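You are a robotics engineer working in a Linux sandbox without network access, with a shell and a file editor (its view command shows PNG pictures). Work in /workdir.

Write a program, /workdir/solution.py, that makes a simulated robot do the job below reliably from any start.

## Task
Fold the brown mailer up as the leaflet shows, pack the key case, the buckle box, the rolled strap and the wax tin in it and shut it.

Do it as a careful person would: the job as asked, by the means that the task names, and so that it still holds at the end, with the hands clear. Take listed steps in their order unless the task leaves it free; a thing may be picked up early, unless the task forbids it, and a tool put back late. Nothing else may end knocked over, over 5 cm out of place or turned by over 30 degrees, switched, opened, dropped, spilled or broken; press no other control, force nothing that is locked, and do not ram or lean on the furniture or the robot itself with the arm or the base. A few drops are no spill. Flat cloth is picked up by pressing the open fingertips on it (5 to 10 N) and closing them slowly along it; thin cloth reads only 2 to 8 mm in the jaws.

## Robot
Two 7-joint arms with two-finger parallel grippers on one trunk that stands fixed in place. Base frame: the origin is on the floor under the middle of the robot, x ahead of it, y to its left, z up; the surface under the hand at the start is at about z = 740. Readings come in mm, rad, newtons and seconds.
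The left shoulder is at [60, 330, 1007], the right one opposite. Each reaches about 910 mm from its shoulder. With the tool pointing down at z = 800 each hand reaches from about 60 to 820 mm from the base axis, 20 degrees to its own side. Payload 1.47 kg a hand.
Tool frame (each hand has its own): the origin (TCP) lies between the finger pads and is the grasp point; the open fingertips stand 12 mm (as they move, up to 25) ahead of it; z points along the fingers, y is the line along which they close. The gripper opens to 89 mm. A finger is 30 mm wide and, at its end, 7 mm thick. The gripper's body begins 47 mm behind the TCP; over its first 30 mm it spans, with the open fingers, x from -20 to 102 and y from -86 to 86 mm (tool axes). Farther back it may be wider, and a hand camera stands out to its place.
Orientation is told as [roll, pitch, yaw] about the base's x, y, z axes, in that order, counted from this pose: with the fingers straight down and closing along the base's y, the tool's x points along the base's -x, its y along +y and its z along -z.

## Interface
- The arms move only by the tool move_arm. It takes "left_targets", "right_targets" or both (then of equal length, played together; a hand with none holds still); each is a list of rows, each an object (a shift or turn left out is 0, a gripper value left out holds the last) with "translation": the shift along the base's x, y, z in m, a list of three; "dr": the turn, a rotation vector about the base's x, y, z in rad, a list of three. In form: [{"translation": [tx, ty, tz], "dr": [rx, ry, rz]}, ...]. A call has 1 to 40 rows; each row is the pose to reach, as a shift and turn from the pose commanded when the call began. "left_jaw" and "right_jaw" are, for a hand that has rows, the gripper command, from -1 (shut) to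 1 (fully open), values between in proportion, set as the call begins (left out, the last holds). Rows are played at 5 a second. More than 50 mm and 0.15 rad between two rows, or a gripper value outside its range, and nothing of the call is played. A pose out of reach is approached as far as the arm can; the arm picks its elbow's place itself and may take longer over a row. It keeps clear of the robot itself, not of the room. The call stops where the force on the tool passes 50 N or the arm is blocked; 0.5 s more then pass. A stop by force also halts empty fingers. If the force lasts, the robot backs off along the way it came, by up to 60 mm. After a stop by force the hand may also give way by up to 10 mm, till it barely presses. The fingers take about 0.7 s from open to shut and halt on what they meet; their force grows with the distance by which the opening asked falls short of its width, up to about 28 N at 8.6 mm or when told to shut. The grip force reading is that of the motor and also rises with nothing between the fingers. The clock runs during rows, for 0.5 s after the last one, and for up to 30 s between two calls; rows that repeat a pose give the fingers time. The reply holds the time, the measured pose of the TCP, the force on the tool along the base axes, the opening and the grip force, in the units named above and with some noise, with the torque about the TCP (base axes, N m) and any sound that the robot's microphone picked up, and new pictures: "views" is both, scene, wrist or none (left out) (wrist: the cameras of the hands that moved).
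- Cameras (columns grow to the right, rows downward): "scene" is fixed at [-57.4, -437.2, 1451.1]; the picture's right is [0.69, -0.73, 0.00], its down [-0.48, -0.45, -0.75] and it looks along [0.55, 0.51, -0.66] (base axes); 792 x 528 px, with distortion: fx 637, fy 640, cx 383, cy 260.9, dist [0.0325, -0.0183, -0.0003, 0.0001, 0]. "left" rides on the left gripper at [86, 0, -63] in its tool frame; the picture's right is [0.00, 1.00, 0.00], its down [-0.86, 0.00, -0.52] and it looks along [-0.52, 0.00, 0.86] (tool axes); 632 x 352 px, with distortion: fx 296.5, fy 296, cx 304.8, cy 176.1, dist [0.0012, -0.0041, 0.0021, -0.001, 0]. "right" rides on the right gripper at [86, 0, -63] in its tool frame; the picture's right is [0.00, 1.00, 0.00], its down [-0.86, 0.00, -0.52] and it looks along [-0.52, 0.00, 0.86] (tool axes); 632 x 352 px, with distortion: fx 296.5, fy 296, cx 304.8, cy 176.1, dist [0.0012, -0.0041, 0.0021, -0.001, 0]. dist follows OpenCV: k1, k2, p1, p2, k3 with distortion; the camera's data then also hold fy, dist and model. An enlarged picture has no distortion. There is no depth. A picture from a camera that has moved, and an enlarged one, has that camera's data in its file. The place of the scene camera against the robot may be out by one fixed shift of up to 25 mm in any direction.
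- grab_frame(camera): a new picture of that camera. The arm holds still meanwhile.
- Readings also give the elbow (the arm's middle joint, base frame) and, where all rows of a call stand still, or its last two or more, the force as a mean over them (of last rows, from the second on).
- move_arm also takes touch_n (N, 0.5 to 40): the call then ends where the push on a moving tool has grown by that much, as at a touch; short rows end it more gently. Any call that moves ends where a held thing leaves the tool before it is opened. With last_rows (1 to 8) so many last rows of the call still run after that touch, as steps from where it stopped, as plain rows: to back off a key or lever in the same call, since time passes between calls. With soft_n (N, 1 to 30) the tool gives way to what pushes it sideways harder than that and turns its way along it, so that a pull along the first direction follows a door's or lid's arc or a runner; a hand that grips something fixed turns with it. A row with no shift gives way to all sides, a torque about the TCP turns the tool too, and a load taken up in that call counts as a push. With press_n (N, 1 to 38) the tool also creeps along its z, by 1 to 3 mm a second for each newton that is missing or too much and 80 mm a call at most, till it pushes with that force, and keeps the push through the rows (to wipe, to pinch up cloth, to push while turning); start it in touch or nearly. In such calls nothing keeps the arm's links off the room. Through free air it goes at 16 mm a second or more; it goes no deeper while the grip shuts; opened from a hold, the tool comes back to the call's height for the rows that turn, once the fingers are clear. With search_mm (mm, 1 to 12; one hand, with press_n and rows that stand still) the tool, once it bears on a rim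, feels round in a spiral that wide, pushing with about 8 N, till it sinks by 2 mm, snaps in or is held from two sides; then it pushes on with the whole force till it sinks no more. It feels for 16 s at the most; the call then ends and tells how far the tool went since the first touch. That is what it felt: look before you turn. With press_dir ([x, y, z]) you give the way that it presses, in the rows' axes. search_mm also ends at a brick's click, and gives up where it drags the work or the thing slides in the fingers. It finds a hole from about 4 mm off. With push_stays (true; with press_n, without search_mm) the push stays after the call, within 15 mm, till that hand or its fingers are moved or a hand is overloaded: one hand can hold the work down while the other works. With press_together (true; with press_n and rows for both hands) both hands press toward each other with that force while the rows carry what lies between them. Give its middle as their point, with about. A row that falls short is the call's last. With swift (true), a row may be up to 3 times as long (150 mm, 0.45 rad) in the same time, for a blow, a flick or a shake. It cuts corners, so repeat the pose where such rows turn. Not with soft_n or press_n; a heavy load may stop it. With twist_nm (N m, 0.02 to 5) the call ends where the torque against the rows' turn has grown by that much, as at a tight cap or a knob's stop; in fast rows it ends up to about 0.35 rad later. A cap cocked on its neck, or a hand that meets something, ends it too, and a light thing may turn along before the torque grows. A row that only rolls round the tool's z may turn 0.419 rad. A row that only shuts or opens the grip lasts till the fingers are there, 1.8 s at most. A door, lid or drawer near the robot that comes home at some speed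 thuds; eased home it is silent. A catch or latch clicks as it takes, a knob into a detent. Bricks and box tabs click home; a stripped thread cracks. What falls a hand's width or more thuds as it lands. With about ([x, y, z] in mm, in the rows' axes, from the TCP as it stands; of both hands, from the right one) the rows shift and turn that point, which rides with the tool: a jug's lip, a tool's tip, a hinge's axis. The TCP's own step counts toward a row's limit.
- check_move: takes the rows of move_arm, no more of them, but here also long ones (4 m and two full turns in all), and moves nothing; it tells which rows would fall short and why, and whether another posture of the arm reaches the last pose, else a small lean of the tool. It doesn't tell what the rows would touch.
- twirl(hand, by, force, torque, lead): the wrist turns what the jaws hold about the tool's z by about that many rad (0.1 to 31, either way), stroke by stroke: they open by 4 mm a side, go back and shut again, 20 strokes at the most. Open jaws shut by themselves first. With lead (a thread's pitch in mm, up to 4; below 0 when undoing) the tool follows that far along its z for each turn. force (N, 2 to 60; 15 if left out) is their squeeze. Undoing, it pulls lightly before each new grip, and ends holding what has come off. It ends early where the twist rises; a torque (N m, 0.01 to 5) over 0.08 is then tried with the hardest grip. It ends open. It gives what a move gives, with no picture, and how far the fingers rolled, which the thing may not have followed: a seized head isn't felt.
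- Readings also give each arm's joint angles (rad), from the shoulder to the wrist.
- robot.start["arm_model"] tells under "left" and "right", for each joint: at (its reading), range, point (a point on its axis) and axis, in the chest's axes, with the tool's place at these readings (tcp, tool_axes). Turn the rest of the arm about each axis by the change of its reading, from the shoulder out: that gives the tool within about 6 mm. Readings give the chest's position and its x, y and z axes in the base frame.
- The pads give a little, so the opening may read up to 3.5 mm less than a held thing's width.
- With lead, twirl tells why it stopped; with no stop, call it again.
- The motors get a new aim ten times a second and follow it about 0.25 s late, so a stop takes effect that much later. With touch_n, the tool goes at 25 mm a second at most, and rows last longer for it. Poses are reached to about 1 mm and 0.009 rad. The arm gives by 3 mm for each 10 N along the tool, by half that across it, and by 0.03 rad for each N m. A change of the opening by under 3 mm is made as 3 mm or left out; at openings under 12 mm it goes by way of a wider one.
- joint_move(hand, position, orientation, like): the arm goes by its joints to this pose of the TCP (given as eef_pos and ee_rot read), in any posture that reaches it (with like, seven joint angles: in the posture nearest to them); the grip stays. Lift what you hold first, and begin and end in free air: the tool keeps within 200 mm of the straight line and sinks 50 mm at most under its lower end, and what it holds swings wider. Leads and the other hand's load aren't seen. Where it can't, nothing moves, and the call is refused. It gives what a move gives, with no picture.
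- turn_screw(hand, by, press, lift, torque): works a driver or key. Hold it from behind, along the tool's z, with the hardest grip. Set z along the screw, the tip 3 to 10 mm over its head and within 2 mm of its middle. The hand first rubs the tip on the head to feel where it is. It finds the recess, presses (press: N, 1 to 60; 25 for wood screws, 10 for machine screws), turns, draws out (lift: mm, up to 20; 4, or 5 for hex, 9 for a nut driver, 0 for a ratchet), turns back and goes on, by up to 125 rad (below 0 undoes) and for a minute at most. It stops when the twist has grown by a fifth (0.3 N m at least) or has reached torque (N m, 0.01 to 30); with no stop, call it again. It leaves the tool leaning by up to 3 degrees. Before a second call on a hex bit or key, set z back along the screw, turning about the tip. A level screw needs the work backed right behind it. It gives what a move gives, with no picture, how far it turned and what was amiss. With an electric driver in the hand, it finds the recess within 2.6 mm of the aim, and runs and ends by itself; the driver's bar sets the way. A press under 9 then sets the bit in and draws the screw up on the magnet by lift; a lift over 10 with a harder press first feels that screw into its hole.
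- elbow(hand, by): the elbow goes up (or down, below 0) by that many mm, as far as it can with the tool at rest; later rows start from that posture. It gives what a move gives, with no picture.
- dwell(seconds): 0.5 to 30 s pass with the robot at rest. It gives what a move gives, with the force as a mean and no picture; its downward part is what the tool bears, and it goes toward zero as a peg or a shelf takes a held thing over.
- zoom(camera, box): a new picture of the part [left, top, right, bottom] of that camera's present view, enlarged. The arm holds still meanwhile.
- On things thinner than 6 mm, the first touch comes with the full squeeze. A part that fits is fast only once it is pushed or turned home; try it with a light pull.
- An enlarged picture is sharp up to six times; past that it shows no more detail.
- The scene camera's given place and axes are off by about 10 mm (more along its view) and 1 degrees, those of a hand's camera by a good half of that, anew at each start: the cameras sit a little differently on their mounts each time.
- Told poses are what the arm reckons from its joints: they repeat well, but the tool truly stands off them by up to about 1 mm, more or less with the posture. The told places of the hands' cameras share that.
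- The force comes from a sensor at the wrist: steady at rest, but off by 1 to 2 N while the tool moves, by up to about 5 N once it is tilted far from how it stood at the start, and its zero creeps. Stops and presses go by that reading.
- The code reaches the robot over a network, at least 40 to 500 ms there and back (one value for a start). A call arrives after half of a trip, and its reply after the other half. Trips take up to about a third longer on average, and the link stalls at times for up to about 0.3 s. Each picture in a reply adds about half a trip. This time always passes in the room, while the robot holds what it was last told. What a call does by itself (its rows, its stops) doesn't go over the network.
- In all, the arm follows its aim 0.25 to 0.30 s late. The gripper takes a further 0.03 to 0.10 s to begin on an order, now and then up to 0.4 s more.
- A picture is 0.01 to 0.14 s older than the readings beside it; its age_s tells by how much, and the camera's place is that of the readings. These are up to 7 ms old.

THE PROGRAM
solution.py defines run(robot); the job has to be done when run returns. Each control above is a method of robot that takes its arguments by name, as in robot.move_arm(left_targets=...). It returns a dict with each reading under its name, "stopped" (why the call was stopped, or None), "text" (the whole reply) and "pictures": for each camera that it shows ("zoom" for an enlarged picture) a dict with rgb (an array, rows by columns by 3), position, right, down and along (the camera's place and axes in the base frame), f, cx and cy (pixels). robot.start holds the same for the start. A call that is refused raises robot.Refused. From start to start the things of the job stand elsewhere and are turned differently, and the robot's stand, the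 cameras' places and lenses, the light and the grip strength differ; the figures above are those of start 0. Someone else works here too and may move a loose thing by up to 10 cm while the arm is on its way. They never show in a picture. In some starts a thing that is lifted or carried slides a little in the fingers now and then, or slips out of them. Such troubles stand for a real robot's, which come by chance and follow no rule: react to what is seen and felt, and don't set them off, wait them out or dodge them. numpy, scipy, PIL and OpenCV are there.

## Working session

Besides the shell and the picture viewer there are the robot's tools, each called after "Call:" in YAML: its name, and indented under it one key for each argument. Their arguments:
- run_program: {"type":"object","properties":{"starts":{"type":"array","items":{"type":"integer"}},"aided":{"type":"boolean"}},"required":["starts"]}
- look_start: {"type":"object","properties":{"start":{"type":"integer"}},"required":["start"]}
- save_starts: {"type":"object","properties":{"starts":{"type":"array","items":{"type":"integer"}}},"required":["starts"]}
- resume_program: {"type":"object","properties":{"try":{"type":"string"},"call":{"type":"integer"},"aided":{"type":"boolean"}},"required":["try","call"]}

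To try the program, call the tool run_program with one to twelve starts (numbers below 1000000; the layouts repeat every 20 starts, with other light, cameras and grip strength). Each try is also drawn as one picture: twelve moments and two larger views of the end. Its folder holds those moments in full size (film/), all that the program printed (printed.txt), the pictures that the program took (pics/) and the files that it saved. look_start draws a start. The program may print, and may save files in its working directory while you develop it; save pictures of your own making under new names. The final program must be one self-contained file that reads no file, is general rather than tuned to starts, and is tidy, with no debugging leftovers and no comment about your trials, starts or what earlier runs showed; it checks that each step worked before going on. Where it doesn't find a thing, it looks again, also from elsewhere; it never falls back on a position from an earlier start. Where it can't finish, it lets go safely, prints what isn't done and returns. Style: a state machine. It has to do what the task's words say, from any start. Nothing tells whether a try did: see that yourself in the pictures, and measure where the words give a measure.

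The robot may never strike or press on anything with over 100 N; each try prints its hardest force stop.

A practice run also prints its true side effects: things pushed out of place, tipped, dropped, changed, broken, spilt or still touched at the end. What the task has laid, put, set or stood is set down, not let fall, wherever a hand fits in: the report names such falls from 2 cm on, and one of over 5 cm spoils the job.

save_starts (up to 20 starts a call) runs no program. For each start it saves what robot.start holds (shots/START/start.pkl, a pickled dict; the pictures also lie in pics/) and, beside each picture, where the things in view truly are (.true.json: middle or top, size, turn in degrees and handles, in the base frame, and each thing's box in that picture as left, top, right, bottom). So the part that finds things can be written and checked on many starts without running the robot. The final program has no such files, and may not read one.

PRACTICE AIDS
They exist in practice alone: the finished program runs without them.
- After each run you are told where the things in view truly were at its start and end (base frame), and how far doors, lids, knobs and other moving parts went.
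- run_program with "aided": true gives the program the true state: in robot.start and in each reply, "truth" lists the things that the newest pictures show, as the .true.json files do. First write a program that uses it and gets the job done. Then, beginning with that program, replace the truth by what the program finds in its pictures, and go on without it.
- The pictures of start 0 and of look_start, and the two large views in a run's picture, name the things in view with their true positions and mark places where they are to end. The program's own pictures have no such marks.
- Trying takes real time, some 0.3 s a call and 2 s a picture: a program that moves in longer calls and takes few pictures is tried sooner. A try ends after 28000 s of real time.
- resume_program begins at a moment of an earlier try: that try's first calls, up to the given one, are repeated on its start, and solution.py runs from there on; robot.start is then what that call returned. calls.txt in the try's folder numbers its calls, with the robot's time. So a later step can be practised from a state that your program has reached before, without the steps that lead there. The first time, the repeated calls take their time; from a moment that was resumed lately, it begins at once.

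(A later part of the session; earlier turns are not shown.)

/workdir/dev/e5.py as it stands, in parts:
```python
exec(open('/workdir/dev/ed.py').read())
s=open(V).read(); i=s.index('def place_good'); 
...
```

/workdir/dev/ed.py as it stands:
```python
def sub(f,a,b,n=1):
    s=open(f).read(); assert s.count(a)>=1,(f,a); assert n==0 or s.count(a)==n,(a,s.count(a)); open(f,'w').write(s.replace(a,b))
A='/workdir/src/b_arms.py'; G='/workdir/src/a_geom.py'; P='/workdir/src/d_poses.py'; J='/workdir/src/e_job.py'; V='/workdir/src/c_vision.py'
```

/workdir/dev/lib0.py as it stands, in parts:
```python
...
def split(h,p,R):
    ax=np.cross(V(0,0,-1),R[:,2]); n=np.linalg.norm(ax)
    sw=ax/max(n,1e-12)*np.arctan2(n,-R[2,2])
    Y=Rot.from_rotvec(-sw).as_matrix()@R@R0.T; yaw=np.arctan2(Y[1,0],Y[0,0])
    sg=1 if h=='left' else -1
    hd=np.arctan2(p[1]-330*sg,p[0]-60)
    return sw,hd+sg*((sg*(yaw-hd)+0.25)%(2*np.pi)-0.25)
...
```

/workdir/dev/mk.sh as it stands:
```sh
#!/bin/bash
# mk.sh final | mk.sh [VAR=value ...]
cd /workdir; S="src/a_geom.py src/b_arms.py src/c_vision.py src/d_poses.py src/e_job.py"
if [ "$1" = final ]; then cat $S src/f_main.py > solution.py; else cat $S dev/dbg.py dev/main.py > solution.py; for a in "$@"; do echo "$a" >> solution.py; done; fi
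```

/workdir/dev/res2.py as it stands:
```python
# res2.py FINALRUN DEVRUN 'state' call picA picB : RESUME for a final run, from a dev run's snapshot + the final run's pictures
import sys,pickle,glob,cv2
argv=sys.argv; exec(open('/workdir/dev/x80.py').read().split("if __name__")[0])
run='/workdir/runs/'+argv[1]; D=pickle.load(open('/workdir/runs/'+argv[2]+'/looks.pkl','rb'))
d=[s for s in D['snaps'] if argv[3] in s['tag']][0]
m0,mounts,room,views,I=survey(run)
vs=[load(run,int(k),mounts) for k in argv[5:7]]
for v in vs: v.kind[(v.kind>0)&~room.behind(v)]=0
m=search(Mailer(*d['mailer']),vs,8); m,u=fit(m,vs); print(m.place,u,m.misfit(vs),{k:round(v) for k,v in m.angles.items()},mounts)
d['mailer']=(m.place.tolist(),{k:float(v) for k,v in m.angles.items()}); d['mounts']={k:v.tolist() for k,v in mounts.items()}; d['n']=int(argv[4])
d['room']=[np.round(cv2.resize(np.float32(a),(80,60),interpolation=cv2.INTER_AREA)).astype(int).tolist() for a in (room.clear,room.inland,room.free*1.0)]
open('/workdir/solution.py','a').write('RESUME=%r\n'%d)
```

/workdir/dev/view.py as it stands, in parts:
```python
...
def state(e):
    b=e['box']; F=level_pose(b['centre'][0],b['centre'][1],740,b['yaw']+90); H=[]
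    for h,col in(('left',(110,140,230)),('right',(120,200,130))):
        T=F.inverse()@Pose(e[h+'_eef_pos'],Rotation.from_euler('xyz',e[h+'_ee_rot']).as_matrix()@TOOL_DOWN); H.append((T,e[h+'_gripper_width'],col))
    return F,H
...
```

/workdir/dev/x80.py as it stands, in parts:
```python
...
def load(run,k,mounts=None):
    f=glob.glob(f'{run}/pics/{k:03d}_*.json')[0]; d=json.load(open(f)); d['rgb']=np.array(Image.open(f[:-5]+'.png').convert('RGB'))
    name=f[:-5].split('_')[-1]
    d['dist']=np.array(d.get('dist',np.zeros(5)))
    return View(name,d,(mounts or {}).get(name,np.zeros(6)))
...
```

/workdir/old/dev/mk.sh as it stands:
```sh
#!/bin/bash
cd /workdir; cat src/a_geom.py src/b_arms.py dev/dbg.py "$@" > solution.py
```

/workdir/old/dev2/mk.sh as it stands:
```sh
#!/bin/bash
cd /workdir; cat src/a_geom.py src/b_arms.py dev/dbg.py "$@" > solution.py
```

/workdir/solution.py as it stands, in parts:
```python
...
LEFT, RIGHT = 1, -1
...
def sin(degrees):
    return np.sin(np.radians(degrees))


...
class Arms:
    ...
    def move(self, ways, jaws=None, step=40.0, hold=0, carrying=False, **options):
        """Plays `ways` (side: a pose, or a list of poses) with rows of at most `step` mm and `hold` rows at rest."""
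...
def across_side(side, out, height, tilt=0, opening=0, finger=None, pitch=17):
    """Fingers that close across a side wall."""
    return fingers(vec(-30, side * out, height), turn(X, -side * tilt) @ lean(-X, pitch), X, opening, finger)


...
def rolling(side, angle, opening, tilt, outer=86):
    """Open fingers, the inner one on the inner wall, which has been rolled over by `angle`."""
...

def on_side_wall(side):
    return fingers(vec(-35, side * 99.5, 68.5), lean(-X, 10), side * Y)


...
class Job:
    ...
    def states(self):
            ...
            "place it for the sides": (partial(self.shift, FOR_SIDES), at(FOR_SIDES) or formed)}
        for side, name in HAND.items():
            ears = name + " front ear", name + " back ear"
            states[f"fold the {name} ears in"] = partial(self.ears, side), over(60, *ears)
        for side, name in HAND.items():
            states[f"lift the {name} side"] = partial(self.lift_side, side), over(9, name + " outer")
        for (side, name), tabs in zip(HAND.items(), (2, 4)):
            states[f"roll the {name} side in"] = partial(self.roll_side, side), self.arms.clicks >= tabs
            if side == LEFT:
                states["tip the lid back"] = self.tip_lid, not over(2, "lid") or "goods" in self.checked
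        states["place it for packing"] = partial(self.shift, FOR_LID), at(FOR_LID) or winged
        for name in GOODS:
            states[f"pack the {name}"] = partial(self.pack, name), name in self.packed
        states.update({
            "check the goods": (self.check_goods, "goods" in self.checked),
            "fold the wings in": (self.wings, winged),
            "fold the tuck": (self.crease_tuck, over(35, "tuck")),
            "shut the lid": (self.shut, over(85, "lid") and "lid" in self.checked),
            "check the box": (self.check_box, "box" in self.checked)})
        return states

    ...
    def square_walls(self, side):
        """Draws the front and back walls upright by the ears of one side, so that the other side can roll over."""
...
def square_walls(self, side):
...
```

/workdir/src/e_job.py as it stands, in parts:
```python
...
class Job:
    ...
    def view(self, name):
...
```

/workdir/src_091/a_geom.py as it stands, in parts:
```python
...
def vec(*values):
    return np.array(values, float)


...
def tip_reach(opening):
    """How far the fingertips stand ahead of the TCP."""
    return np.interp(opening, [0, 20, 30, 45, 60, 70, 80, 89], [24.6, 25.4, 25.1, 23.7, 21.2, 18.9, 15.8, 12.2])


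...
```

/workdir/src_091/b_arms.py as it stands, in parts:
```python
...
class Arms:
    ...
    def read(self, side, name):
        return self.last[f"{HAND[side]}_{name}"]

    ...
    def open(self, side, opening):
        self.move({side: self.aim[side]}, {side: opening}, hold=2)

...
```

Call:
resume_program:
  try: "091_start152"
  call: 257
  aided: true

```text
start 152: the program ran to its end; ended at 1159 s after 425 calls; force stops 0; side effects: none; picture: runs/096_start152/film.png
truly, at the start (base frame, mm): brown mailer middle [392.0, 213.0, 741.0], turned -108.0 degrees; key case middle [374.0, -121.0, 758.0], turned -13.0 degrees; brown mailer inside top [395.0, 212.0, 743.0], turned -108.0 degrees; buckle box middle [351.0, -210.0, 759.0], turned -13.0 degrees; rolled strap middle [446.0, -231.0, 759.0], turned -13.0 degrees; wax tin middle [472.0, -143.0, 758.0], turned -13.0 degrees; brown mailer back wall middle [483.0, 184.0, 741.0], turned to -0.0 degrees (shut 90.0, open 0.0); brown mailer right back ear middle [442.0, 62.0, 741.0], turned to 0.0 degrees (shut 90.0, open 0.0); spares board middle [404.0, -181.0, 744.0], turned -13.0 degrees; brown mailer right outer wall middle [351.0, 85.0, 741.0], turned to 0.0 degrees (shut 90.0, open 0.0); brown mailer right lid wing middle [538.0, 45.0, 741.0], turned to 0.0 degrees (shut 90.0, open 0.0); brown mailer lid middle [572.0, 156.0, 741.0], turned to 0.0 degrees (shut 90.0, open 0.0); brown mailer right wall top middle [340.0, 51.0, 741.0], turned to 0.0 degrees (shut 90.0, open 0.0); brown mailer right inner wall middle [330.0, 19.0, 741.0], turned to 0.0 degrees (shut 90.0, open 0.0); brown mailer right front ear middle [263.0, 119.0, 741.0], turned to -0.0 degrees (shut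 90.0, open 0.0); brown mailer front wall middle [301.0, 242.0, 741.0], turned to 0.0 degrees (shut 90.0, open 0.0)
truly, at the end (base frame, mm): brown mailer middle [471.0, 214.0, 741.0], turned -73.0 degrees; brown mailer inside top [475.0, 215.0, 743.0], turned -73.0 degrees; brown mailer right lid wing middle [590.0, 130.0, 865.0], turned to -0.1 degrees (shut 90.0, open 0.0); brown mailer lid middle [556.0, 240.0, 864.0], turned to 8.9 degrees (shut 90.0, open 0.0); brown mailer tuck flap middle [566.0, 244.0, 954.0], turned to -0.0 degrees (shut 90.0, open 0.0); brown mailer left inner wall middle [433.0, 336.0, 806.0], turned to 72.4 degrees (shut 90.0, open 0.0); brown mailer right back ear middle [545.0, 127.0, 778.0], turned to 80.3 degrees (shut 90.0, open 0.0); brown mailer right front ear middle [466.0, 101.0, 773.0], turned to 76.3 degrees (shut 90.0, open 0.0); brown mailer left lid wing middle [522.0, 351.0, 865.0], turned to 0.7 degrees (shut 90.0, open 0.0); brown mailer left front ear middle [405.0, 302.0, 773.0], turned to 83.0 degrees (shut 90.0, open 0.0); brown mailer left wall top middle [426.0, 360.0, 785.0], turned to 33.4 degrees (shut 90.0, open 0.0); brown mailer front wall middle [408.0, 195.0, 773.0], turned to 87.4 degrees (shut 90.0, open 0.0); brown mailer right outer wall middle [510.0, 86.0, 750.0], turned to 15.1 degrees (shut 90.0, open 0.0); brown mailer back wall middle [540.0, 236.0, 772.0], turned to 74.0 degrees (shut 90.0, open 0.0); brown mailer left outer wall middle [433.0, 336.0, 762.0], turned to 39.7 degrees (shut 90.0, open 0.0); brown mailer left back ear middle [483.0, 327.0, 778.0], turned to 80.4 degrees (shut 90.0, open 0.0)
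truly, parts that move: brown mailer back wall turns from 90 (shut) to 0 (open) degrees: -0 at the start, -0 to 83.5 on the way, 74 at the end; brown mailer right back ear turns from 90 (shut) to 0 (open) degrees: 0 at the start, 0 to 82.3 on the way, 80.3 at the end; brown mailer right outer wall turns from 90 (shut) to 0 (open) degrees: 0 at the start, 0 to 17.8 on the way, 15.1 at the end; brown mailer right lid wing turns from 90 (shut) to 0 (open) degrees: 0 at the start, -0.1 to 0 on the way, -0.1 at the end; brown mailer lid turns from 90 (shut) to 0 (open) degrees: 0 at the start, 0 to 10.8 on the way, 8.9 at the end; brown mailer right wall top turns from 90 (shut) to 0 (open) degrees: 0 at the start, 0 to 0.7 on the way, 0.4 at the end; brown mailer right inner wall turns from 90 (shut) to 0 (open) degrees: 0 at the start, 0 to 0.9 on the way, 0.5 at the end; brown mailer right front ear turns from 90 (shut) to 0 (open) degrees: -0 at the start, -0 to 80.9 on the way, 76.3 at the end
89.4, 'front': 89.0, 'back': 74.6} [471. 215.  17.] R [  26.1 -103.9   58.7] [0.7 0.8 8.5]
deeper 571 {'LI': 91.2, 'LT': 38.5, 'RFE': 77.6, 'RBE': 81.9, 'LBE': 89.4, 'front': 89.0, 'back': 74.6} [471. 215.  17.] R [  26.  -103.9   58.6] [-0.9 -0.1 11.3]
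deeper 575 {'LI': 91.2, 'LT': 38.5, 'RFE': 77.6, 'RBE': 82.0, 'LBE': 89.4, 'front': 89.0, 'back': 74.6} [471. 215.  17.] R [  26.  -103.8   58.5] [-1.9 -0.6 12.8]
front 620 {'LI': 98.8, 'LT': 27.9, 'RFE': 77.6, 'RBE': 80.2, 'LBE': 89.2, 'front': 86.1, 'back': 72.8} [471. 215.  17.] R [ -27.6 -104.1   66.5] [0.1 0.6 1. ]
front 624 {'LI': 98.1, 'LT': 30.1, 'RFE': 76.6, 'RBE': 80.2, 'LBE': 89.2, 'front': 88.0, 'back': 72.8} [471. 215.  17.] R [ -24.2 -104.9   59.5] [0.8 0.6 2.5]
deeper 628 {'LI': 96.6, 'LT': 31.9, 'RFE': 76.6, 'RBE': 80.2, 'LBE': 89.2, 'front': 88.8, 'back': 72.8} [471. 215.  17.] R [ -23.8 -105.4   58.6] [1.3 0.4 3.7]
deeper 632 {'LI': 95.4, 'LT': 33.2, 'RFE': 76.8, 'RBE': 80.2, 'LBE': 89.1, 'front': 89.0, 'back': 72.8} [471. 215.  17.] R [ -24.  -105.2   58.2] [ 0.9 -0.5  5.5]
deeper 636 {'LI': 94.7, 'LT': 34.0, 'RFE': 76.9, 'RBE': 80.2, 'LBE': 89.1, 'front': 89.3, 'back': 72.8} [471. 215.  17.] R [ -23.9 -105.    57.8] [ 1.  -0.   6.7]
off 640 {'LI': 94.0, 'LT': 34.7, 'RFE': 76.3, 'RBE': 80.2, 'LBE': 89.1, 'front': 88.5, 'back': 72.8} [470. 215.  17.] R [ -25.4 -104.8   89.6] [0.2 0.4 0.9]
back 644 {'LI': 92.7, 'LT': 35.9, 'RFE': 76.3, 'RBE': 80.2, 'LBE': 89.1, 'front': 88.5, 'back': 72.8} [470. 215.  17.] R [  43.6 -104.5   71.5] [0.1 0.3 0.9]
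back 648 {'LI': 91.5, 'LT': 38.1, 'RFE': 76.3, 'RBE': 80.4, 'LBE': 89.4, 'front': 88.5, 'back': 72.8} [470. 215.  17.] R [  24.3 -105.    58.2] [-0.2 -0.1  6.7]
deeper 652 {'LI': 91.5, 'LT': 38.1, 'RFE': 76.3, 'RBE': 80.5, 'LBE': 89.4, 'front': 88.5, 'back': 72.8} [470. 215.  17.] R [  24.3 -105.    58. ] [-0.5 -0.4  8.1]
deeper 656 {'LI': 91.5, 'LT': 38.1, 'RFE': 76.3, 'RBE': 80.6, 'LBE': 89.4, 'front': 88.4, 'back': 72.8} [470. 215.  17.] R [  24.2 -104.9   57.8] [-1.  -0.8  9.5]
deeper 660 {'LI': 91.5, 'LT': 38.1, 'RFE': 76.3, 'RBE': 80.8, 'LBE': 89.4, 'front': 88.4, 'back': 72.8} [470. 215.  17.] R [  24.3 -104.8   57.8] [-2.7 -1.6 12.4]
Not done: roll the left side in, roll the right side in, place it for packing, pack the key case, pack the buckle box, pack the rolled strap, pack the wax tin, check the goods, fold the wings in, fold the tuck, shut the lid, check the box
end roll the left side in call 682 t 1159 shorts [] rise {1: 0.2, -1: 0.4}
```

```bash
cd /workdir; cut -c1-200 runs/096_start152/trace.txt | tail -42
```

```text
591 t1031 L[-4 -2 31]w0 R[0 -1 26]w0 (471,214,-0) 17/0 
593 t1036 L[-0 -1 -0]w0 R[-1 -0 3]w0 (471,214,-0) 17/0 LI=72 STOP stopped in row 5 (left hand): the held thing left the tool; the commanded pose is now the 
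594 t1038 L[-0 -0 -0]w0 R[-1 -0 27]w0 (471,215,-0) 17/0 
595 t1040 L[-0 -0 -0]w0 R[0 0 1]w0 (471,215,-0) 17/0 
== roll the left side in at call 595 t1040
600 t1049 L[-0 -0 -0]w0 R[0 1 1]w0 (471,215,-0) 17/0 LFE=84 LBE=80
   look [471.6 214.8  17.1] misfit 0.003 0.7s err [ 0.6 -0.2  0.1] {'back': (87, 74), 'lid': (-7, 9), 'LFE': (90, 84), 'LBE': (90, 80), 'LW': (-11, 1), 'LO': (90, 40), 'LT': (88, 33), 'LI': (92, 72), 
605 t1060 L[-0 -0 -0]w60 R[0 1 1]w0 (471,215,-0) 17/0 
   look [472.7 215.1  17. ] misfit 0.001 1.1s err [1.7 0.1 0. ] {'back': (83, 74), 'lid': (-4, 9), 'LFE': (90, 84), 'LBE': (90, 80), 'LW': (-4, 1), 'LO': (90, 40), 'LT': (88, 33), 'LI': (92, 72), 'RFE
610 t1067 L[-0 -1 0]w60 R[-1 -0 20]w0 (471,215,-0) 17/0 
611 t1069 L[-0 -1 0]w60 R[0 1 25]w0 (471,215,-0) 17/0 
612 t1074 L[-0 1 -1]w61 R[-0 0 26]w0 (471,215,-0) 17/0 LI=70 LT=32 LO=85 LFE=89 LBE=88 front=86 back=72
613 t1076 L[0 1 2]w53 R[0 0 26]w0 (471,215,-0) 17/0 LI=80 LO=88
614 t1078 L[-4 -1 17]w48 R[1 1 25]w0 (471,215,-0) 17/0 LI=100 LT=19 LO=90 LBE=91
615 t1080 L[-4 -1 13]w48 R[0 1 1]w0 (471,215,-0) 17/0 LI=102
616 t1083 L[-1 -0 3]w46 R[-0 1 1]w0 (471,215,-0) 17/0 LI=98 LT=25 LBE=90 STOP stopped in row 7 (left hand): the held thing left the tool; the commanded pose is now the 
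617 t1084 L[-1 -1 5]w46 R[0 1 1]w0 (471,215,-0) 17/0 LT=27
621 t1088 L[0 -1 2]w46 R[1 1 2]w0 (471,215,-0) 17/0 LT=29 front=88
625 t1090 L[0 -1 1]w46 R[1 0 4]w0 (471,215,-0) 17/0 LT=31
629 t1093 L[-0 -1 1]w46 R[1 -1 6]w0 (471,215,-0) 17/0 
633 t1096 L[-0 -1 1]w46 R[1 -0 7]w0 (471,215,-0) 17/0 RO=14
637 t1099 L[-0 -1 1]w46 R[0 0 1]w0 (470,215,-0) 17/0 
645 t1107 L[-1 1 0]w46 R[-0 -0 7]w0 (470,215,0) 17/0 LT=38 LO=86
649 t1110 L[-1 1 -0]w46 R[-0 -0 8]w0 (470,215,0) 17/0 
657 t1116 L[-1 1 -0]w46 R[-3 -2 12]w0 (470,215,0) 17/0 
661 t1119 L[0 -1 1]w40 R[-2 -1 12]w0 (470,215,-0) 17/0 LI=97 LT=46
662 t1120 L[0 -2 -0]w34 R[-2 -1 12]w0 (471,215,-0) 17/0 LI=104 LT=49
663 t1122 L[0 0 2]w26 R[-2 -1 12]w0 (471,215,-0) 17/0 LI=107 LT=53
664 t1126 L[-0 -0 -0]w26 R[0 0 1]w0 (471,215,0) 17/0 back=82
666 t1129 L[0 -0 -0]w26 R[-1 -1 21]w0 (471,215,-0) 17/0 
667 t1130 L[0 -0 0]w26 R[1 1 25]w0 (471,215,-0) 17/0 
668 t1134 L[1 6 0]w9 R[-1 -1 26]w0 (470,214,-0) 17/0 LI=120 LT=59
669 t1137 L[-9 4 14]w9 R[0 -1 26]w0 (470,214,-0) 17/0 
670 t1140 L[-12 6 23]w9 R[1 -1 25]w0 (471,214,-0) 17/0 
671 t1141 L[-1 -1 -0]w30 R[-0 -1 26]w0 (471,214,-0) 17/0 LI=110 LT=56
672 t1143 L[-0 -0 -0]w30 R[-0 -1 26]w0 (471,214,-0) 17/0 LI=72 LT=34 LO=52 back=74
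673 t1144 L[0 -1 -0]w0 R[-0 -1 26]w0 (471,214,-0) 17/0 LI=75 LO=41
674 t1146 L[-2 -1 7]w0 R[0 -1 26]w0 (471,214,-0) 17/0 LI=82 LT=36 LO=38
675 t1147 L[-4 -2 30]w0 R[0 -1 26]w0 (471,214,-0) 17/0 LO=39
676 t1149 L[-2 -2 28]w0 R[1 -1 25]w0 (471,214,-0) 17/0 
678 t1153 L[-0 -0 -0]w0 R[-0 -1 26]w0 (471,214,-0) 17/0 LI=72 LT=33
679 t1156 L[-0 -0 -0]w0 R[0 0 1]w0 (471,214,-0) 17/0 
```

```bash
cd /workdir; head -14 runs/096_start152/printed.txt | cut -c1-220; cut -c1-160 runs/096_start152/trace.txt | sed -n 1,48p
```

```text
front 281 {'LI': 46.0, 'LT': 35.5, 'RFE': 80.7, 'RBE': 80.1, 'LBE': 96.6, 'front': 82.9, 'back': 68.3} [473. 208.  18.] R [ -28.1 -104.3   66.4] [0.1 0.5 0.4]
front 285 {'LI': 46.1, 'LT': 35.8, 'RFE': 80.8, 'RBE': 80.1, 'LBE': 96.1, 'front': 85.5, 'back': 68.3} [473. 208.  18.] R [ -24.5 -104.5   60.8] [0.9 0.1 3.5]
deeper 289 {'LI': 46.1, 'LT': 35.9, 'RFE': 80.8, 'RBE': 80.1, 'LBE': 96.0, 'front': 86.2, 'back': 68.3} [473. 208.  18.] R [ -23.9 -104.4   60.3] [0.9 0.3 4.3]
deeper 293 {'LI': 46.1, 'LT': 36.1, 'RFE': 80.8, 'RBE': 80.1, 'LBE': 95.8, 'front': 87.2, 'back': 68.3} [473. 208.  18.] R [ -23.  -104.5   59.8] [1.8 0.6 5.3]
deeper 297 {'LI': 46.1, 'LT': 36.1, 'RFE': 80.7, 'RBE': 80.1, 'LBE': 95.8, 'front': 88.0, 'back': 68.3} [473. 208.  18.] R [ -22.2 -104.5   59.1] [2.3 0.8 6. ]
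off 301 {'LI': 45.9, 'LT': 36.2, 'RFE': 80.9, 'RBE': 80.0, 'LBE': 95.7, 'front': 88.9, 'back': 68.3} [472. 206.  17.] R [ -24.8 -104.1   90.8] [0.2 0.6 0.2]
back 305 {'LI': 46.0, 'LT': 36.3, 'RFE': 80.9, 'RBE': 80.0, 'LBE': 95.4, 'front': 88.9, 'back': 68.3} [473. 206.  17.] R [  43.6 -104.3   72.1] [0.3 0.9 0.5]
back 309 {'LI': 45.7, 'LT': 36.6, 'RFE': 80.9, 'RBE': 79.6, 'LBE': 89.8, 'front': 88.9, 'back': 68.3} [473. 206.  17.] R [  22.2 -104.6   57.7] [-2.2  0.7  6. ]
deeper 313 {'LI': 45.7, 'LT': 36.6, 'RFE': 80.9, 'RBE': 79.7, 'LBE': 89.8, 'front': 88.9, 'back': 68.3} [473. 206.  17.] R [  22.3 -104.6   57.5] [-3.2  0.2  7.5]
deeper 317 {'LI': 45.3, 'LT': 37.5, 'RFE': 80.8, 'RBE': 79.4, 'LBE': 89.8, 'front': 88.9, 'back': 68.3} [474. 207.  18.] R [  22.5 -104.3   55.6] [-1.4  0.9  6.7]
deeper 321 {'LI': 45.3, 'LT': 37.5, 'RFE': 80.8, 'RBE': 79.4, 'LBE': 89.8, 'front': 88.9, 'back': 68.3} [474. 207.  18.] R [  22.4 -104.3   55.5] [-2.3  0.4  8.3]
front 366 {'LI': 89.8, 'LT': 37.9, 'RFE': 80.6, 'RBE': 79.4, 'LBE': 89.0, 'front': 87.8, 'back': 75.2} [471. 216.  17.] R [ -28.3 -105.1   65.8] [0.3 0.5 0.4]
front 370 {'LI': 89.3, 'LT': 38.3, 'RFE': 80.5, 'RBE': 79.4, 'LBE': 89.0, 'front': 89.9, 'back': 75.2} [471. 216.  17.] R [ -24.8 -105.4   59.1] [0.  0.1 2.9]
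deeper 374 {'LI': 89.1, 'LT': 38.5, 'RFE': 80.6, 'RBE': 79.4, 'LBE': 89.0, 'front': 89.9, 'back': 75.2} [471. 216.  17.] R [ -24.4 -105.2   58.8] [0.4 0.3 3.4]
257 t571 L[-0 -0 -0]w24 R[-0 1 0]w0 (473,209,-0) 18/0 RO=18 LO=17 RFE=81 LFE=82 RBE=80
== roll the left side in at call 257 t571
258 t573 L[-0 -0 -0]w24 R[0 1 1]w0 (473,209,-0) 18/0 LBE=80
262 t580 L[-0 -0 -0]w24 R[0 1 -0]w0 (473,209,-0) 18/0 lid=11
   look [473.1 209.3  17.9] misfit 0.001 0.7s err [ 0.1  0.3 -0.1] {'LFE': (87, 82)}
267 t590 L[-0 -0 0]w0 R[0 1 0]w0 (473,209,-0) 18/0 front=85 back=68
   look [472.6 209.7  17.8] misfit 0.000 1.2s err [-0.4  0.7 -0.2] {'LFE': (88, 82), 'RFE': (85, 81)}
272 t598 L[-1 -0 0]w0 R[-2 0 20]w0 (473,209,-0) 18/0 
273 t599 L[-0 -0 0]w0 R[-0 0 26]w0 (473,209,-0) 18/0 
274 t604 L[-0 0 -0]w0 R[-0 1 26]w0 (473,209,-0) 18/0 LI=7 LT=7 LO=81 LFE=88
275 t606 L[-1 0 -0]w60 R[-0 0 26]w0 (473,209,-0) 18/0 LI=5 LT=5 LO=83
276 t610 L[0 2 3]w60 R[-0 0 26]w0 (473,209,-0) 18/0 LI=46 LT=35 LO=92 LFE=104 LBE=98
277 t612 L[-1 0 2]w60 R[0 1 0]w0 (473,208,-0) 18/0 LFE=100
278 t615 L[-0 0 2]w60 R[0 1 0]w0 (473,208,-0) 18/0 LFE=95
282 t618 L[-0 1 2]w60 R[1 0 3]w0 (473,208,-0) 18/0 front=86
290 t624 L[-0 1 2]w60 R[2 1 5]w0 (473,208,-0) 18/0 
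298 t629 L[-1 -0 2]w60 R[0 1 0]w0 (472,206,-0) 17/0 
302 t632 L[-1 -0 2]w60 R[0 1 0]w0 (473,206,-0) 17/0 
306 t637 L[-0 -0 2]w60 R[-2 1 6]w0 (473,206,-0) 17/0 LBE=90
310 t640 L[-0 -0 2]w60 R[-3 0 7]w0 (473,206,-0) 17/0 
314 t643 L[0 -0 2]w60 R[-1 1 7]w0 (474,207,-0) 18/0 RO=16
318 t646 L[0 -0 2]w60 R[-2 0 8]w0 (474,207,-0) 18/0 
322 t649 L[0 -1 2]w54 R[-2 0 8]w0 (474,207,-0) 18/0 LI=61 LT=48
323 t651 L[0 -1 2]w46 R[-2 0 8]w0 (474,207,-0) 18/0 LI=67 LT=62
324 t653 L[0 -2 1]w40 R[-2 0 8]w0 (474,207,-0) 18/0 LI=70 LT=75 LO=87
325 t654 L[0 -2 -0]w34 R[-2 0 8]w0 (475,207,-0) 18/0 LI=79 LT=77
326 t656 L[0 -2 1]w26 R[-2 1 8]w0 (475,208,-0) 18/0 LI=82 LT=80
327 t660 L[-1 -0 -0]w27 R[0 1 0]w0 (474,210,0) 17/0 LI=80 back=84
329 t663 L[0 -0 -1]w27 R[-1 -0 20]w0 (474,210,-0) 17/0 
330 t664 L[0 -0 -1]w27 R[-1 -0 25]w0 (474,210,-0) 17/0 
331 t668 L[1 6 -0]w9 R[-1 -1 25]w0 (473,209,-0) 18/0 LI=111 LT=69 LO=90
332 t670 L[-7 2 10]w9 R[-1 -1 25]w0 (474,209,-0) 18/0 
333 t673 L[-13 4 22]w9 R[-0 -1 24]w0 (474,209,-0) 18/0 
334 t674 L[-1 -0 -0]w30 R[-1 -1 25]w0 (474,209,-0) 18/0 
336 t678 L[-1 -0 -0]w0 R[-1 -1 25]w0 (474,209,-0) 18/0 
338 t681 L[-2 2 18]w0 R[-1 -1 24]w0 (474,209,-0) 18/0 
339 t682 L[-2 0 23]w0 R[-0 -1 24]w0 (474,209,-0) 18/0 
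340 t685 L[-2 0 23]w0 R[-0 -1 24]w0 (474,209,-0) 18/0 
341 t687 L[-1 -0 -1]w0 R[-1 -1 25]w0 (474,209,-0) 18/0 
342 t689 L[-1 -0 -0]w0 R[0 0 0]w0 (474,209,-0) 18/0 LI=65 LT=44 LO=52 back=74
== roll the left side in at call 342 t689
347 t698 L[-0 -0 -0]w0 R[0 0 0]w0 (474,209,-0) 18/0 LBE=80
   look [469.3 225.7  17.5] misfit 0.020 0.7s err [-4.7 16.7 -0.5] {'back': (87, 74), 'lid': (-3, 10), 'LBE': (90, 80), 'LW': (-17, 1), 'LO': (90, 52), 'LT': (8
350 t705 L[-1 -1 0]w0 R[0 1 0]w0 (474,209,-0) 18/0 LFE=86
352 t709 L[-0 -1 -0]w60 R[0 0 0]w0 (474,209,-0) 18/0 
   look [473.1 216.4  17.5] misfit 0.004 1.2s err [-0.9  7.4 -0.5] {'back': (84, 74), 'lid': (2, 10), 'LBE': (90, 80), 'LW': (-16, 1), 'LO': (90, 52), 'LT': (88
357 t716 L[-0 -1 0]w60 R[-2 -0 22]w0 (474,209,-0) 18/0 
358 t718 L[-0 -1 -0]w60 R[-0 -0 25]w0 (474,209,-0) 18/0 
```

```bash
cd /workdir; cat > dev/x97.py <<'E'
import sys,pickle,glob
exec(open('/workdir/dev/view.py').read().split("if __name__")[0])
for run in sorted(glob.glob('/workdir/runs/[01]*')):
    if int(run.split('/')[-1][:3])<int(sys.argv[1]): continue
    try: log=[e for e in pickle.load(open(run+'/log.pkl','rb')) if e['what']=='move_arm']
    except Exception: continue
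    hand=sys.argv[2] if len(sys.argv)>2 else 'left'; i=hand=='right'
    L=[e for e in log if e['tag']==f'roll the {hand} side in']
    o=[]
    for w0 in (60,53,46,40,34,26):
        c=[j for j,e in enumerate(L[:32]) if abs(e[hand+'_gripper_width']-w0)<1.6]
        if not c: continue
        e=L[c[-1] if w0!=26 else c[0]]; F,H=state(e); T,w,_=H[i]; p=T(vec(0,0,tip_reach(w)))
        o.append(f"T{e['ang'].get(hand+' top',0):.0f} I{e['ang'].get(hand+' inner',0):.0f} O{e['ang'].get(hand+' outer',0):.0f}"+(f" y{p[1]:.1f} z{p[2]:.1f}" if w0 in(60,53) else ''))
    if o: print(run.split('/')[-1][:3]+'/'+run.split('start')[-1],'lid %.0f'%L[3]['ang'].get('lid',-99),' | '.join(o))
E
python3 dev/x97.py 69
```

```text
069/81 lid 6 T40 I42 O90 y86.2 z64.7 | T58 I50 O90 y85.6 z50.6 | T79 I50 O88 | T90 I54 O88 | T95 I58 O89 | T98 I61 O89
069/82 lid 0 T40 I41 O90 y87.5 z64.7 | T59 I49 O90 y86.3 z50.9 | T79 I49 O89 | T93 I50 O88 | T97 I55 O89 | T98 I60 O89
069/83 lid 6 T38 I44 O90 y86.1 z64.9 | T53 I55 O90 y84.1 z50.9 | T72 I56 O89 | T85 I58 O88 | T89 I63 O89 | T96 I63 O89
069/85 lid 9 T40 I41 O90 y85.3 z65.2 | T59 I47 O90 y83.1 z51.4 | T92 I48 O88 | T93 I59 O89 | T97 I63 O89
069/86 lid 11 T38 I44 O90 y84.9 z64.5 | T53 I55 O90 y84.4 z50.9 | T71 I55 O89 | T86 I56 O88 | T92 I58 O89 | T98 I62 O90
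069/87 lid 4 T40 I42 O90 y86.1 z65.0 | T59 I49 O90 y85.2 z50.7 | T77 I50 O89 | T92 I50 O88 | T93 I57 O89 | T97 I60 O89
069/90 lid 5 T40 I40 O90 y85.4 z64.7 | T60 I48 O89 y84.9 z50.7 | T79 I47 O89 | T94 I49 O88 | T98 I54 O89 | T98 I62 O89
069/98 lid 4 T41 I41 O90 y86.6 z64.5 | T60 I47 O90 y84.5 z50.6 | T81 I46 O90 | T96 I47 O89 | T97 I56 O89 | T98 I60 O89
069/99 lid 4 T44 I37 O90 y86.5 z64.3 | T66 I41 O90 y84.8 z50.7 | T87 I39 O89 | T95 I47 O89 | T97 I55 O89 | T98 I62 O89
070/87 lid 4 T40 I42 O90 y86.5 z64.5 | T58 I50 O90 y84.3 z50.6 | T76 I50 O89 | T89 I54 O88 | T90 I61 O89 | T93 I66 O89
071/87 lid 3 T55 I33 O83 y86.4 z65.2 | T68 I40 O89 y85.5 z50.9 | T82 I45 O87 | T91 I51 O88 | T98 I54 O89 | T98 I60 O89
072/100 lid 4 T42 I38 O90 y85.2 z65.5 | T62 I44 O90 y83.1 z51.1 | T81 I43 O90 | T97 I43 O89 | T98 I52 O89 | T98 I60 O89
072/102 lid 8 T40 I41 O90 y86.0 z64.7 | T58 I49 O90 y84.9 z51.0 | T78 I49 O88 | T89 I54 O88 | T95 I57 O89 | T97 I62 O89
072/103 lid 5 T42 I40 O90 y85.5 z64.8 | T62 I44 O90 y83.1 z50.6 | T82 I44 O90 | T95 I46 O88 | T96 I56 O89 | T98 I60 O89
072/104 lid 0 T43 I38 O90 y84.5 z64.6 | T63 I42 O90 y83.3 z51.0 | T98 I42 O89 | T98 I53 O89 | T98 I62 O89
072/105 lid 3 T40 I42 O90 y84.9 z64.6 | T57 I51 O90 y84.7 z50.9 | T77 I51 O88 | T89 I55 O88 | T97 I54 O89 | T98 I62 O89
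072/107 lid 0 T39 I42 O90 y85.5 z65.1 | T58 I50 O89 y84.9 z51.3 | T75 I51 O90 | T91 I51 O88 | T98 I55 O89 | T98 I61 O89
072/108 lid 4 T40 I41 O90 y84.9 z65.1 | T57 I49 O90 y82.7 z51.2 | T77 I49 O89 | T93 I48 O88 | T95 I53 O89 | T98 I61 O90
072/109 lid 3 T43 I37 O90 y85.7 z65.2 | T66 I40 O90 y84.9 z50.9 | T87 I39 O88 | T95 I46 O88 | T96 I54 O89 | T98 I61 O89
072/111 lid 4 T40 I42 O90 y84.7 z64.3 | T57 I51 O90 y83.4 z50.6 | T78 I50 O87 | T85 I59 O88 | T92 I61 O89 | T97 I62 O89
072/114 lid 4 T40 I41 O90 y86.0 z65.3 | T58 I49 O90 y83.8 z50.9 | T76 I50 O89 | T92 I50 O88 | T98 I52 O89 | T98 I60 O89
072/116 lid 4 T40 I42 O90 y87.4 z63.6 | T59 I50 O90 y85.6 z49.5 | T78 I50 O90 | T94 I52 O89 | T95 I60 O89 | T97 I63 O89
072/117 lid 0 T39 I43 O90 y87.0 z63.8 | T53 I55 O90 y84.8 z50.5 | T72 I56 O88 | T86 I58 O88 | T94 I60 O89 | T98 I62 O90
083/124 lid 4 T42 I38 O90 y86.2 z64.7 | T64 I42 O90 y84.9 z50.7 | T85 I41 O88 | T95 I46 O88 | T97 I54 O89 | T98 I61 O89
083/134 lid 5 T42 I39 O90 y85.0 z64.9 | T63 I44 O90 y82.6 z50.6 | T82 I44 O90 | T93 I50 O88 | T94 I57 O89 | T98 I62 O90
083/135 lid 0 T40 I41 O91 y84.4 z64.6 | T58 I50 O90 y83.8 z50.4 | T66 I62 O88 | T64 I79 O88 | T62 I90 O89 | T61 I98 O89
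083/136 lid 0 T39 I42 O90 y86.1 z64.5 | T58 I51 O90 y86.0 z49.9 | T78 I51 O89 | T92 I53 O88 | T98 I56 O89 | T98 I61 O89
083/137 lid 4 T40 I42 O90 y86.1 z64.2 | T60 I49 O90 y84.9 z50.3 | T79 I48 O89 | T94 I50 O88 | T98 I54 O89 | T98 I63 O89
083/139 lid 0 T42 I39 O90 y85.3 z65.1 | T62 I44 O90 y84.0 z51.0 | T83 I43 O89 | T97 I45 O89 | T98 I56 O89 | T98 I62 O89
090/135 lid 5 T42 I40 O90 y84.9 z64.3 | T62 I45 O90 y82.7 z50.5 | T80 I45 O90 | T91 I50 O88 | T92 I56 O89 | T97 I63 O90
090/136 lid 10 T39 I43 O90 y86.6 z64.5 | T56 I53 O90 y86.1 z50.4 | T75 I53 O89 | T91 I53 O88 | T96 I58 O89 | T98 I61 O89
090/68 lid 0 T42 I38 O90 y85.3 z65.0 | T63 I43 O90 y83.7 z51.3 | T85 I42 O88 | T95 I46 O88 | T97 I54 O89 | T98 I61 O89
090/72 lid 0 T40 I41 O90 y87.4 z65.2 | T59 I49 O90 y86.1 z51.6 | T80 I48 O87 | T89 I55 O88 | T97 I56 O89 | T98 I62 O89
092/149 lid 6 T42 I40 O90 y85.4 z63.8 | T62 I45 O90 y84.1 z50.4 | T81 I45 O89 | T96 I47 O89 | T97 I55 O89 | T98 I60 O89
092/152 lid 0 T42 I39 O90 y85.8 z65.4 | T61 I45 O90 y83.3 z51.2 | T81 I44 O90 | T94 I48 O88 | T95 I57 O89 | T98 I60 O89
093/152 lid 11 T36 I46 O90 y85.7 z64.7 | T49 I60 O90 y84.3 z50.5 | T62 I65 O90 | T77 I66 O87 | T82 I71 O88 | T86 I73 O90
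096/152 lid 11 T38 I45 O90 y86.3 z64.6 | T48 I61 O90 y85.5 z50.4 | T62 I67 O89 | T75 I70 O87 | T77 I79 O88 | T80 I82 O89
```

```bash
cd /workdir; cp src_091/*.py src/; python3 - <<'E'
exec(open('/workdir/dev/ed.py').read())
sub(P, '''def on_side_wall(side):''', '''def astride_side(side, height, opening, tilt):
    """Open fingers, the outer one against an upright side wall and the inner one's tip at `height`."""
    return across_side(side, 106 + 0.08 * tilt, height - opening * sin(tilt), tilt, opening, side * Y)


def on_side_wall(side):''')
sub(J, """        if side == LEFT:
            self.square_walls(RIGHT)
        for angle, opening, tilt in ((108, 53, 20), (125, 46, 12), (140, 40, 6), (150, 34, 0)):
            arms.move({side: rolling(side, angle, opening, tilt, 85)}, {side: opening}, step=4, hold=3)
""", """        for opening in (51, 42, 34, 26):  # near the ridge, a push bends the outer crease rather than the inner one
            arms.move({side: astride_side(side, 70 if half_rolled else 77, opening, 35)}, {side: opening}, 3, hold=1)
        if side == LEFT:
            self.square_walls(RIGHT)
        for height, opening, tilt in ((63, 23, 25), (50, 20, 12)):
            arms.move({side: astride_side(side, height, opening, tilt)}, {side: opening}, step=2, hold=4)
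""")
E
python3 - <<'E'
for f in 'a_geom b_arms c_vision d_poses'.split(): exec(open(f'/workdir/src/{f}.py').read())
np.set_printoptions(precision=1,suppress=True)
def show(n,T,w):
    P=[T(vec(x,s*w/2,tip_reach(w))) for s in(1,-1) for x in(0,-15.5)]
    print(n,w,*P)
show(85,rolling(1,85,60,30),60)
for a,w,t in ((108, 53, 20), (125, 46, 12), (140, 40, 6), (150, 34, 0)): show(a,rolling(1,a,w,t,85),w)
for w in (51,42,34,26): show('n',astride_side(1,77,w,35),w)
for h,w,t in ((63, 23, 25), (50, 20, 12)): show('d',astride_side(1,h,w,t),w)
E
dev/mk.sh GIVEUP=1 "STOP='place it for packing'"; echo "Job.TRIES=2" >> solution.py; python3 dev/res2.py 091_start152 092_start152 'roll the left' 257 306 309 >/dev/null
```

```text
85 60 [-30.   57.5  79.3] [-44.8  55.2  75.3] [-30.  109.5  49.3] [-44.8 107.2  45.3]
108 53 [-30.   57.7  59.2] [-44.8  56.1  55. ] [-30.  107.5  41.1] [-44.8 106.   36.8]
125 46 [-30.   62.1  45.1] [-44.8  61.2  40.7] [-30.  107.1  35.6] [-44.8 106.2  31.1]
140 40 [-30.   69.4  34.3] [-44.8  68.9  29.8] [-30.  109.1  30.1] [-44.8 108.7  25.6]
150 34 [-30.   75.6  28.4] [-44.8  75.6  23.9] [-30.  109.6  28.4] [-44.8 109.6  23.9]
n 51 [-30.  67.  77.] [-44.8  64.4  73.3] [-30.  108.8  47.7] [-44.8 106.2  44. ]
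n 42 [-30.   74.4  77. ] [-44.8  71.8  73.3] [-30.  108.8  52.9] [-44.8 106.2  49.2]
n 34 [-30.   80.9  77. ] [-44.8  78.3  73.3] [-30.  108.8  57.5] [-44.8 106.2  53.8]
n 26 [-30.   87.5  77. ] [-44.8  84.9  73.3] [-30.  108.8  62.1] [-44.8 106.2  58.4]
d 23 [-30.   87.2  63. ] [-44.8  85.2  58.9] [-30.  108.   53.3] [-44.8 106.1  49.2]
d 20 [-30.   87.4  50. ] [-44.8  86.5  45.6] [-30.  107.   45.8] [-44.8 106.   41.4]
```

```bash
cd /workdir && ls && wc -l src/*.py && diff -r src src_091; cat dev/mk.sh
```

```text
cand_091.py
dev
fake
final_079.py
old
pics
runs
shots
solution.py
src
src_079
src_091
src_bak_1740
start0
  198 src/a_geom.py
  203 src/b_arms.py
  356 src/c_vision.py
  202 src/d_poses.py
  705 src/e_job.py
    4 src/f_main.py
 1668 total
diff -r src/d_poses.py src_091/d_poses.py
123,127d122
< def astride_side(side, height, opening, tilt):
<     """Open fingers, the outer one against an upright side wall and the inner one's tip at `height`."""
<     return across_side(side, 106 + 0.08 * tilt, height - opening * sin(tilt), tilt, opening, side * Y)
< 
< 
diff -r src/e_job.py src_091/e_job.py
377,378d376
<         for opening in (51, 42, 34, 26):  # near the ridge, a push bends the outer crease rather than the inner one
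<             arms.move({side: astride_side(side, 70 if half_rolled else 77, opening, 35)}, {side: opening}, 3, hold=1)
381,382c379,380
<         for height, opening, tilt in ((63, 23, 25), (50, 20, 12)):
<             arms.move({side: astride_side(side, height, opening, tilt)}, {side: opening}, step=2, hold=4)
---
>         for angle, opening, tilt in ((108, 53, 20), (125, 46, 12), (140, 40, 6), (150, 34, 0)):
>             arms.move({side: rolling(side, angle, opening, tilt, 85)}, {side: opening}, step=4, hold=3)
#!/bin/bash
# mk.sh final | mk.sh [VAR=value ...]
cd /workdir; S="src/a_geom.py src/b_arms.py src/c_vision.py src/d_poses.py src/e_job.py"
if [ "$1" = final ]; then cat $S src/f_main.py > solution.py; else cat $S dev/dbg.py dev/main.py > solution.py; for a in "$@"; do echo "$a" >> solution.py; done; fi
```

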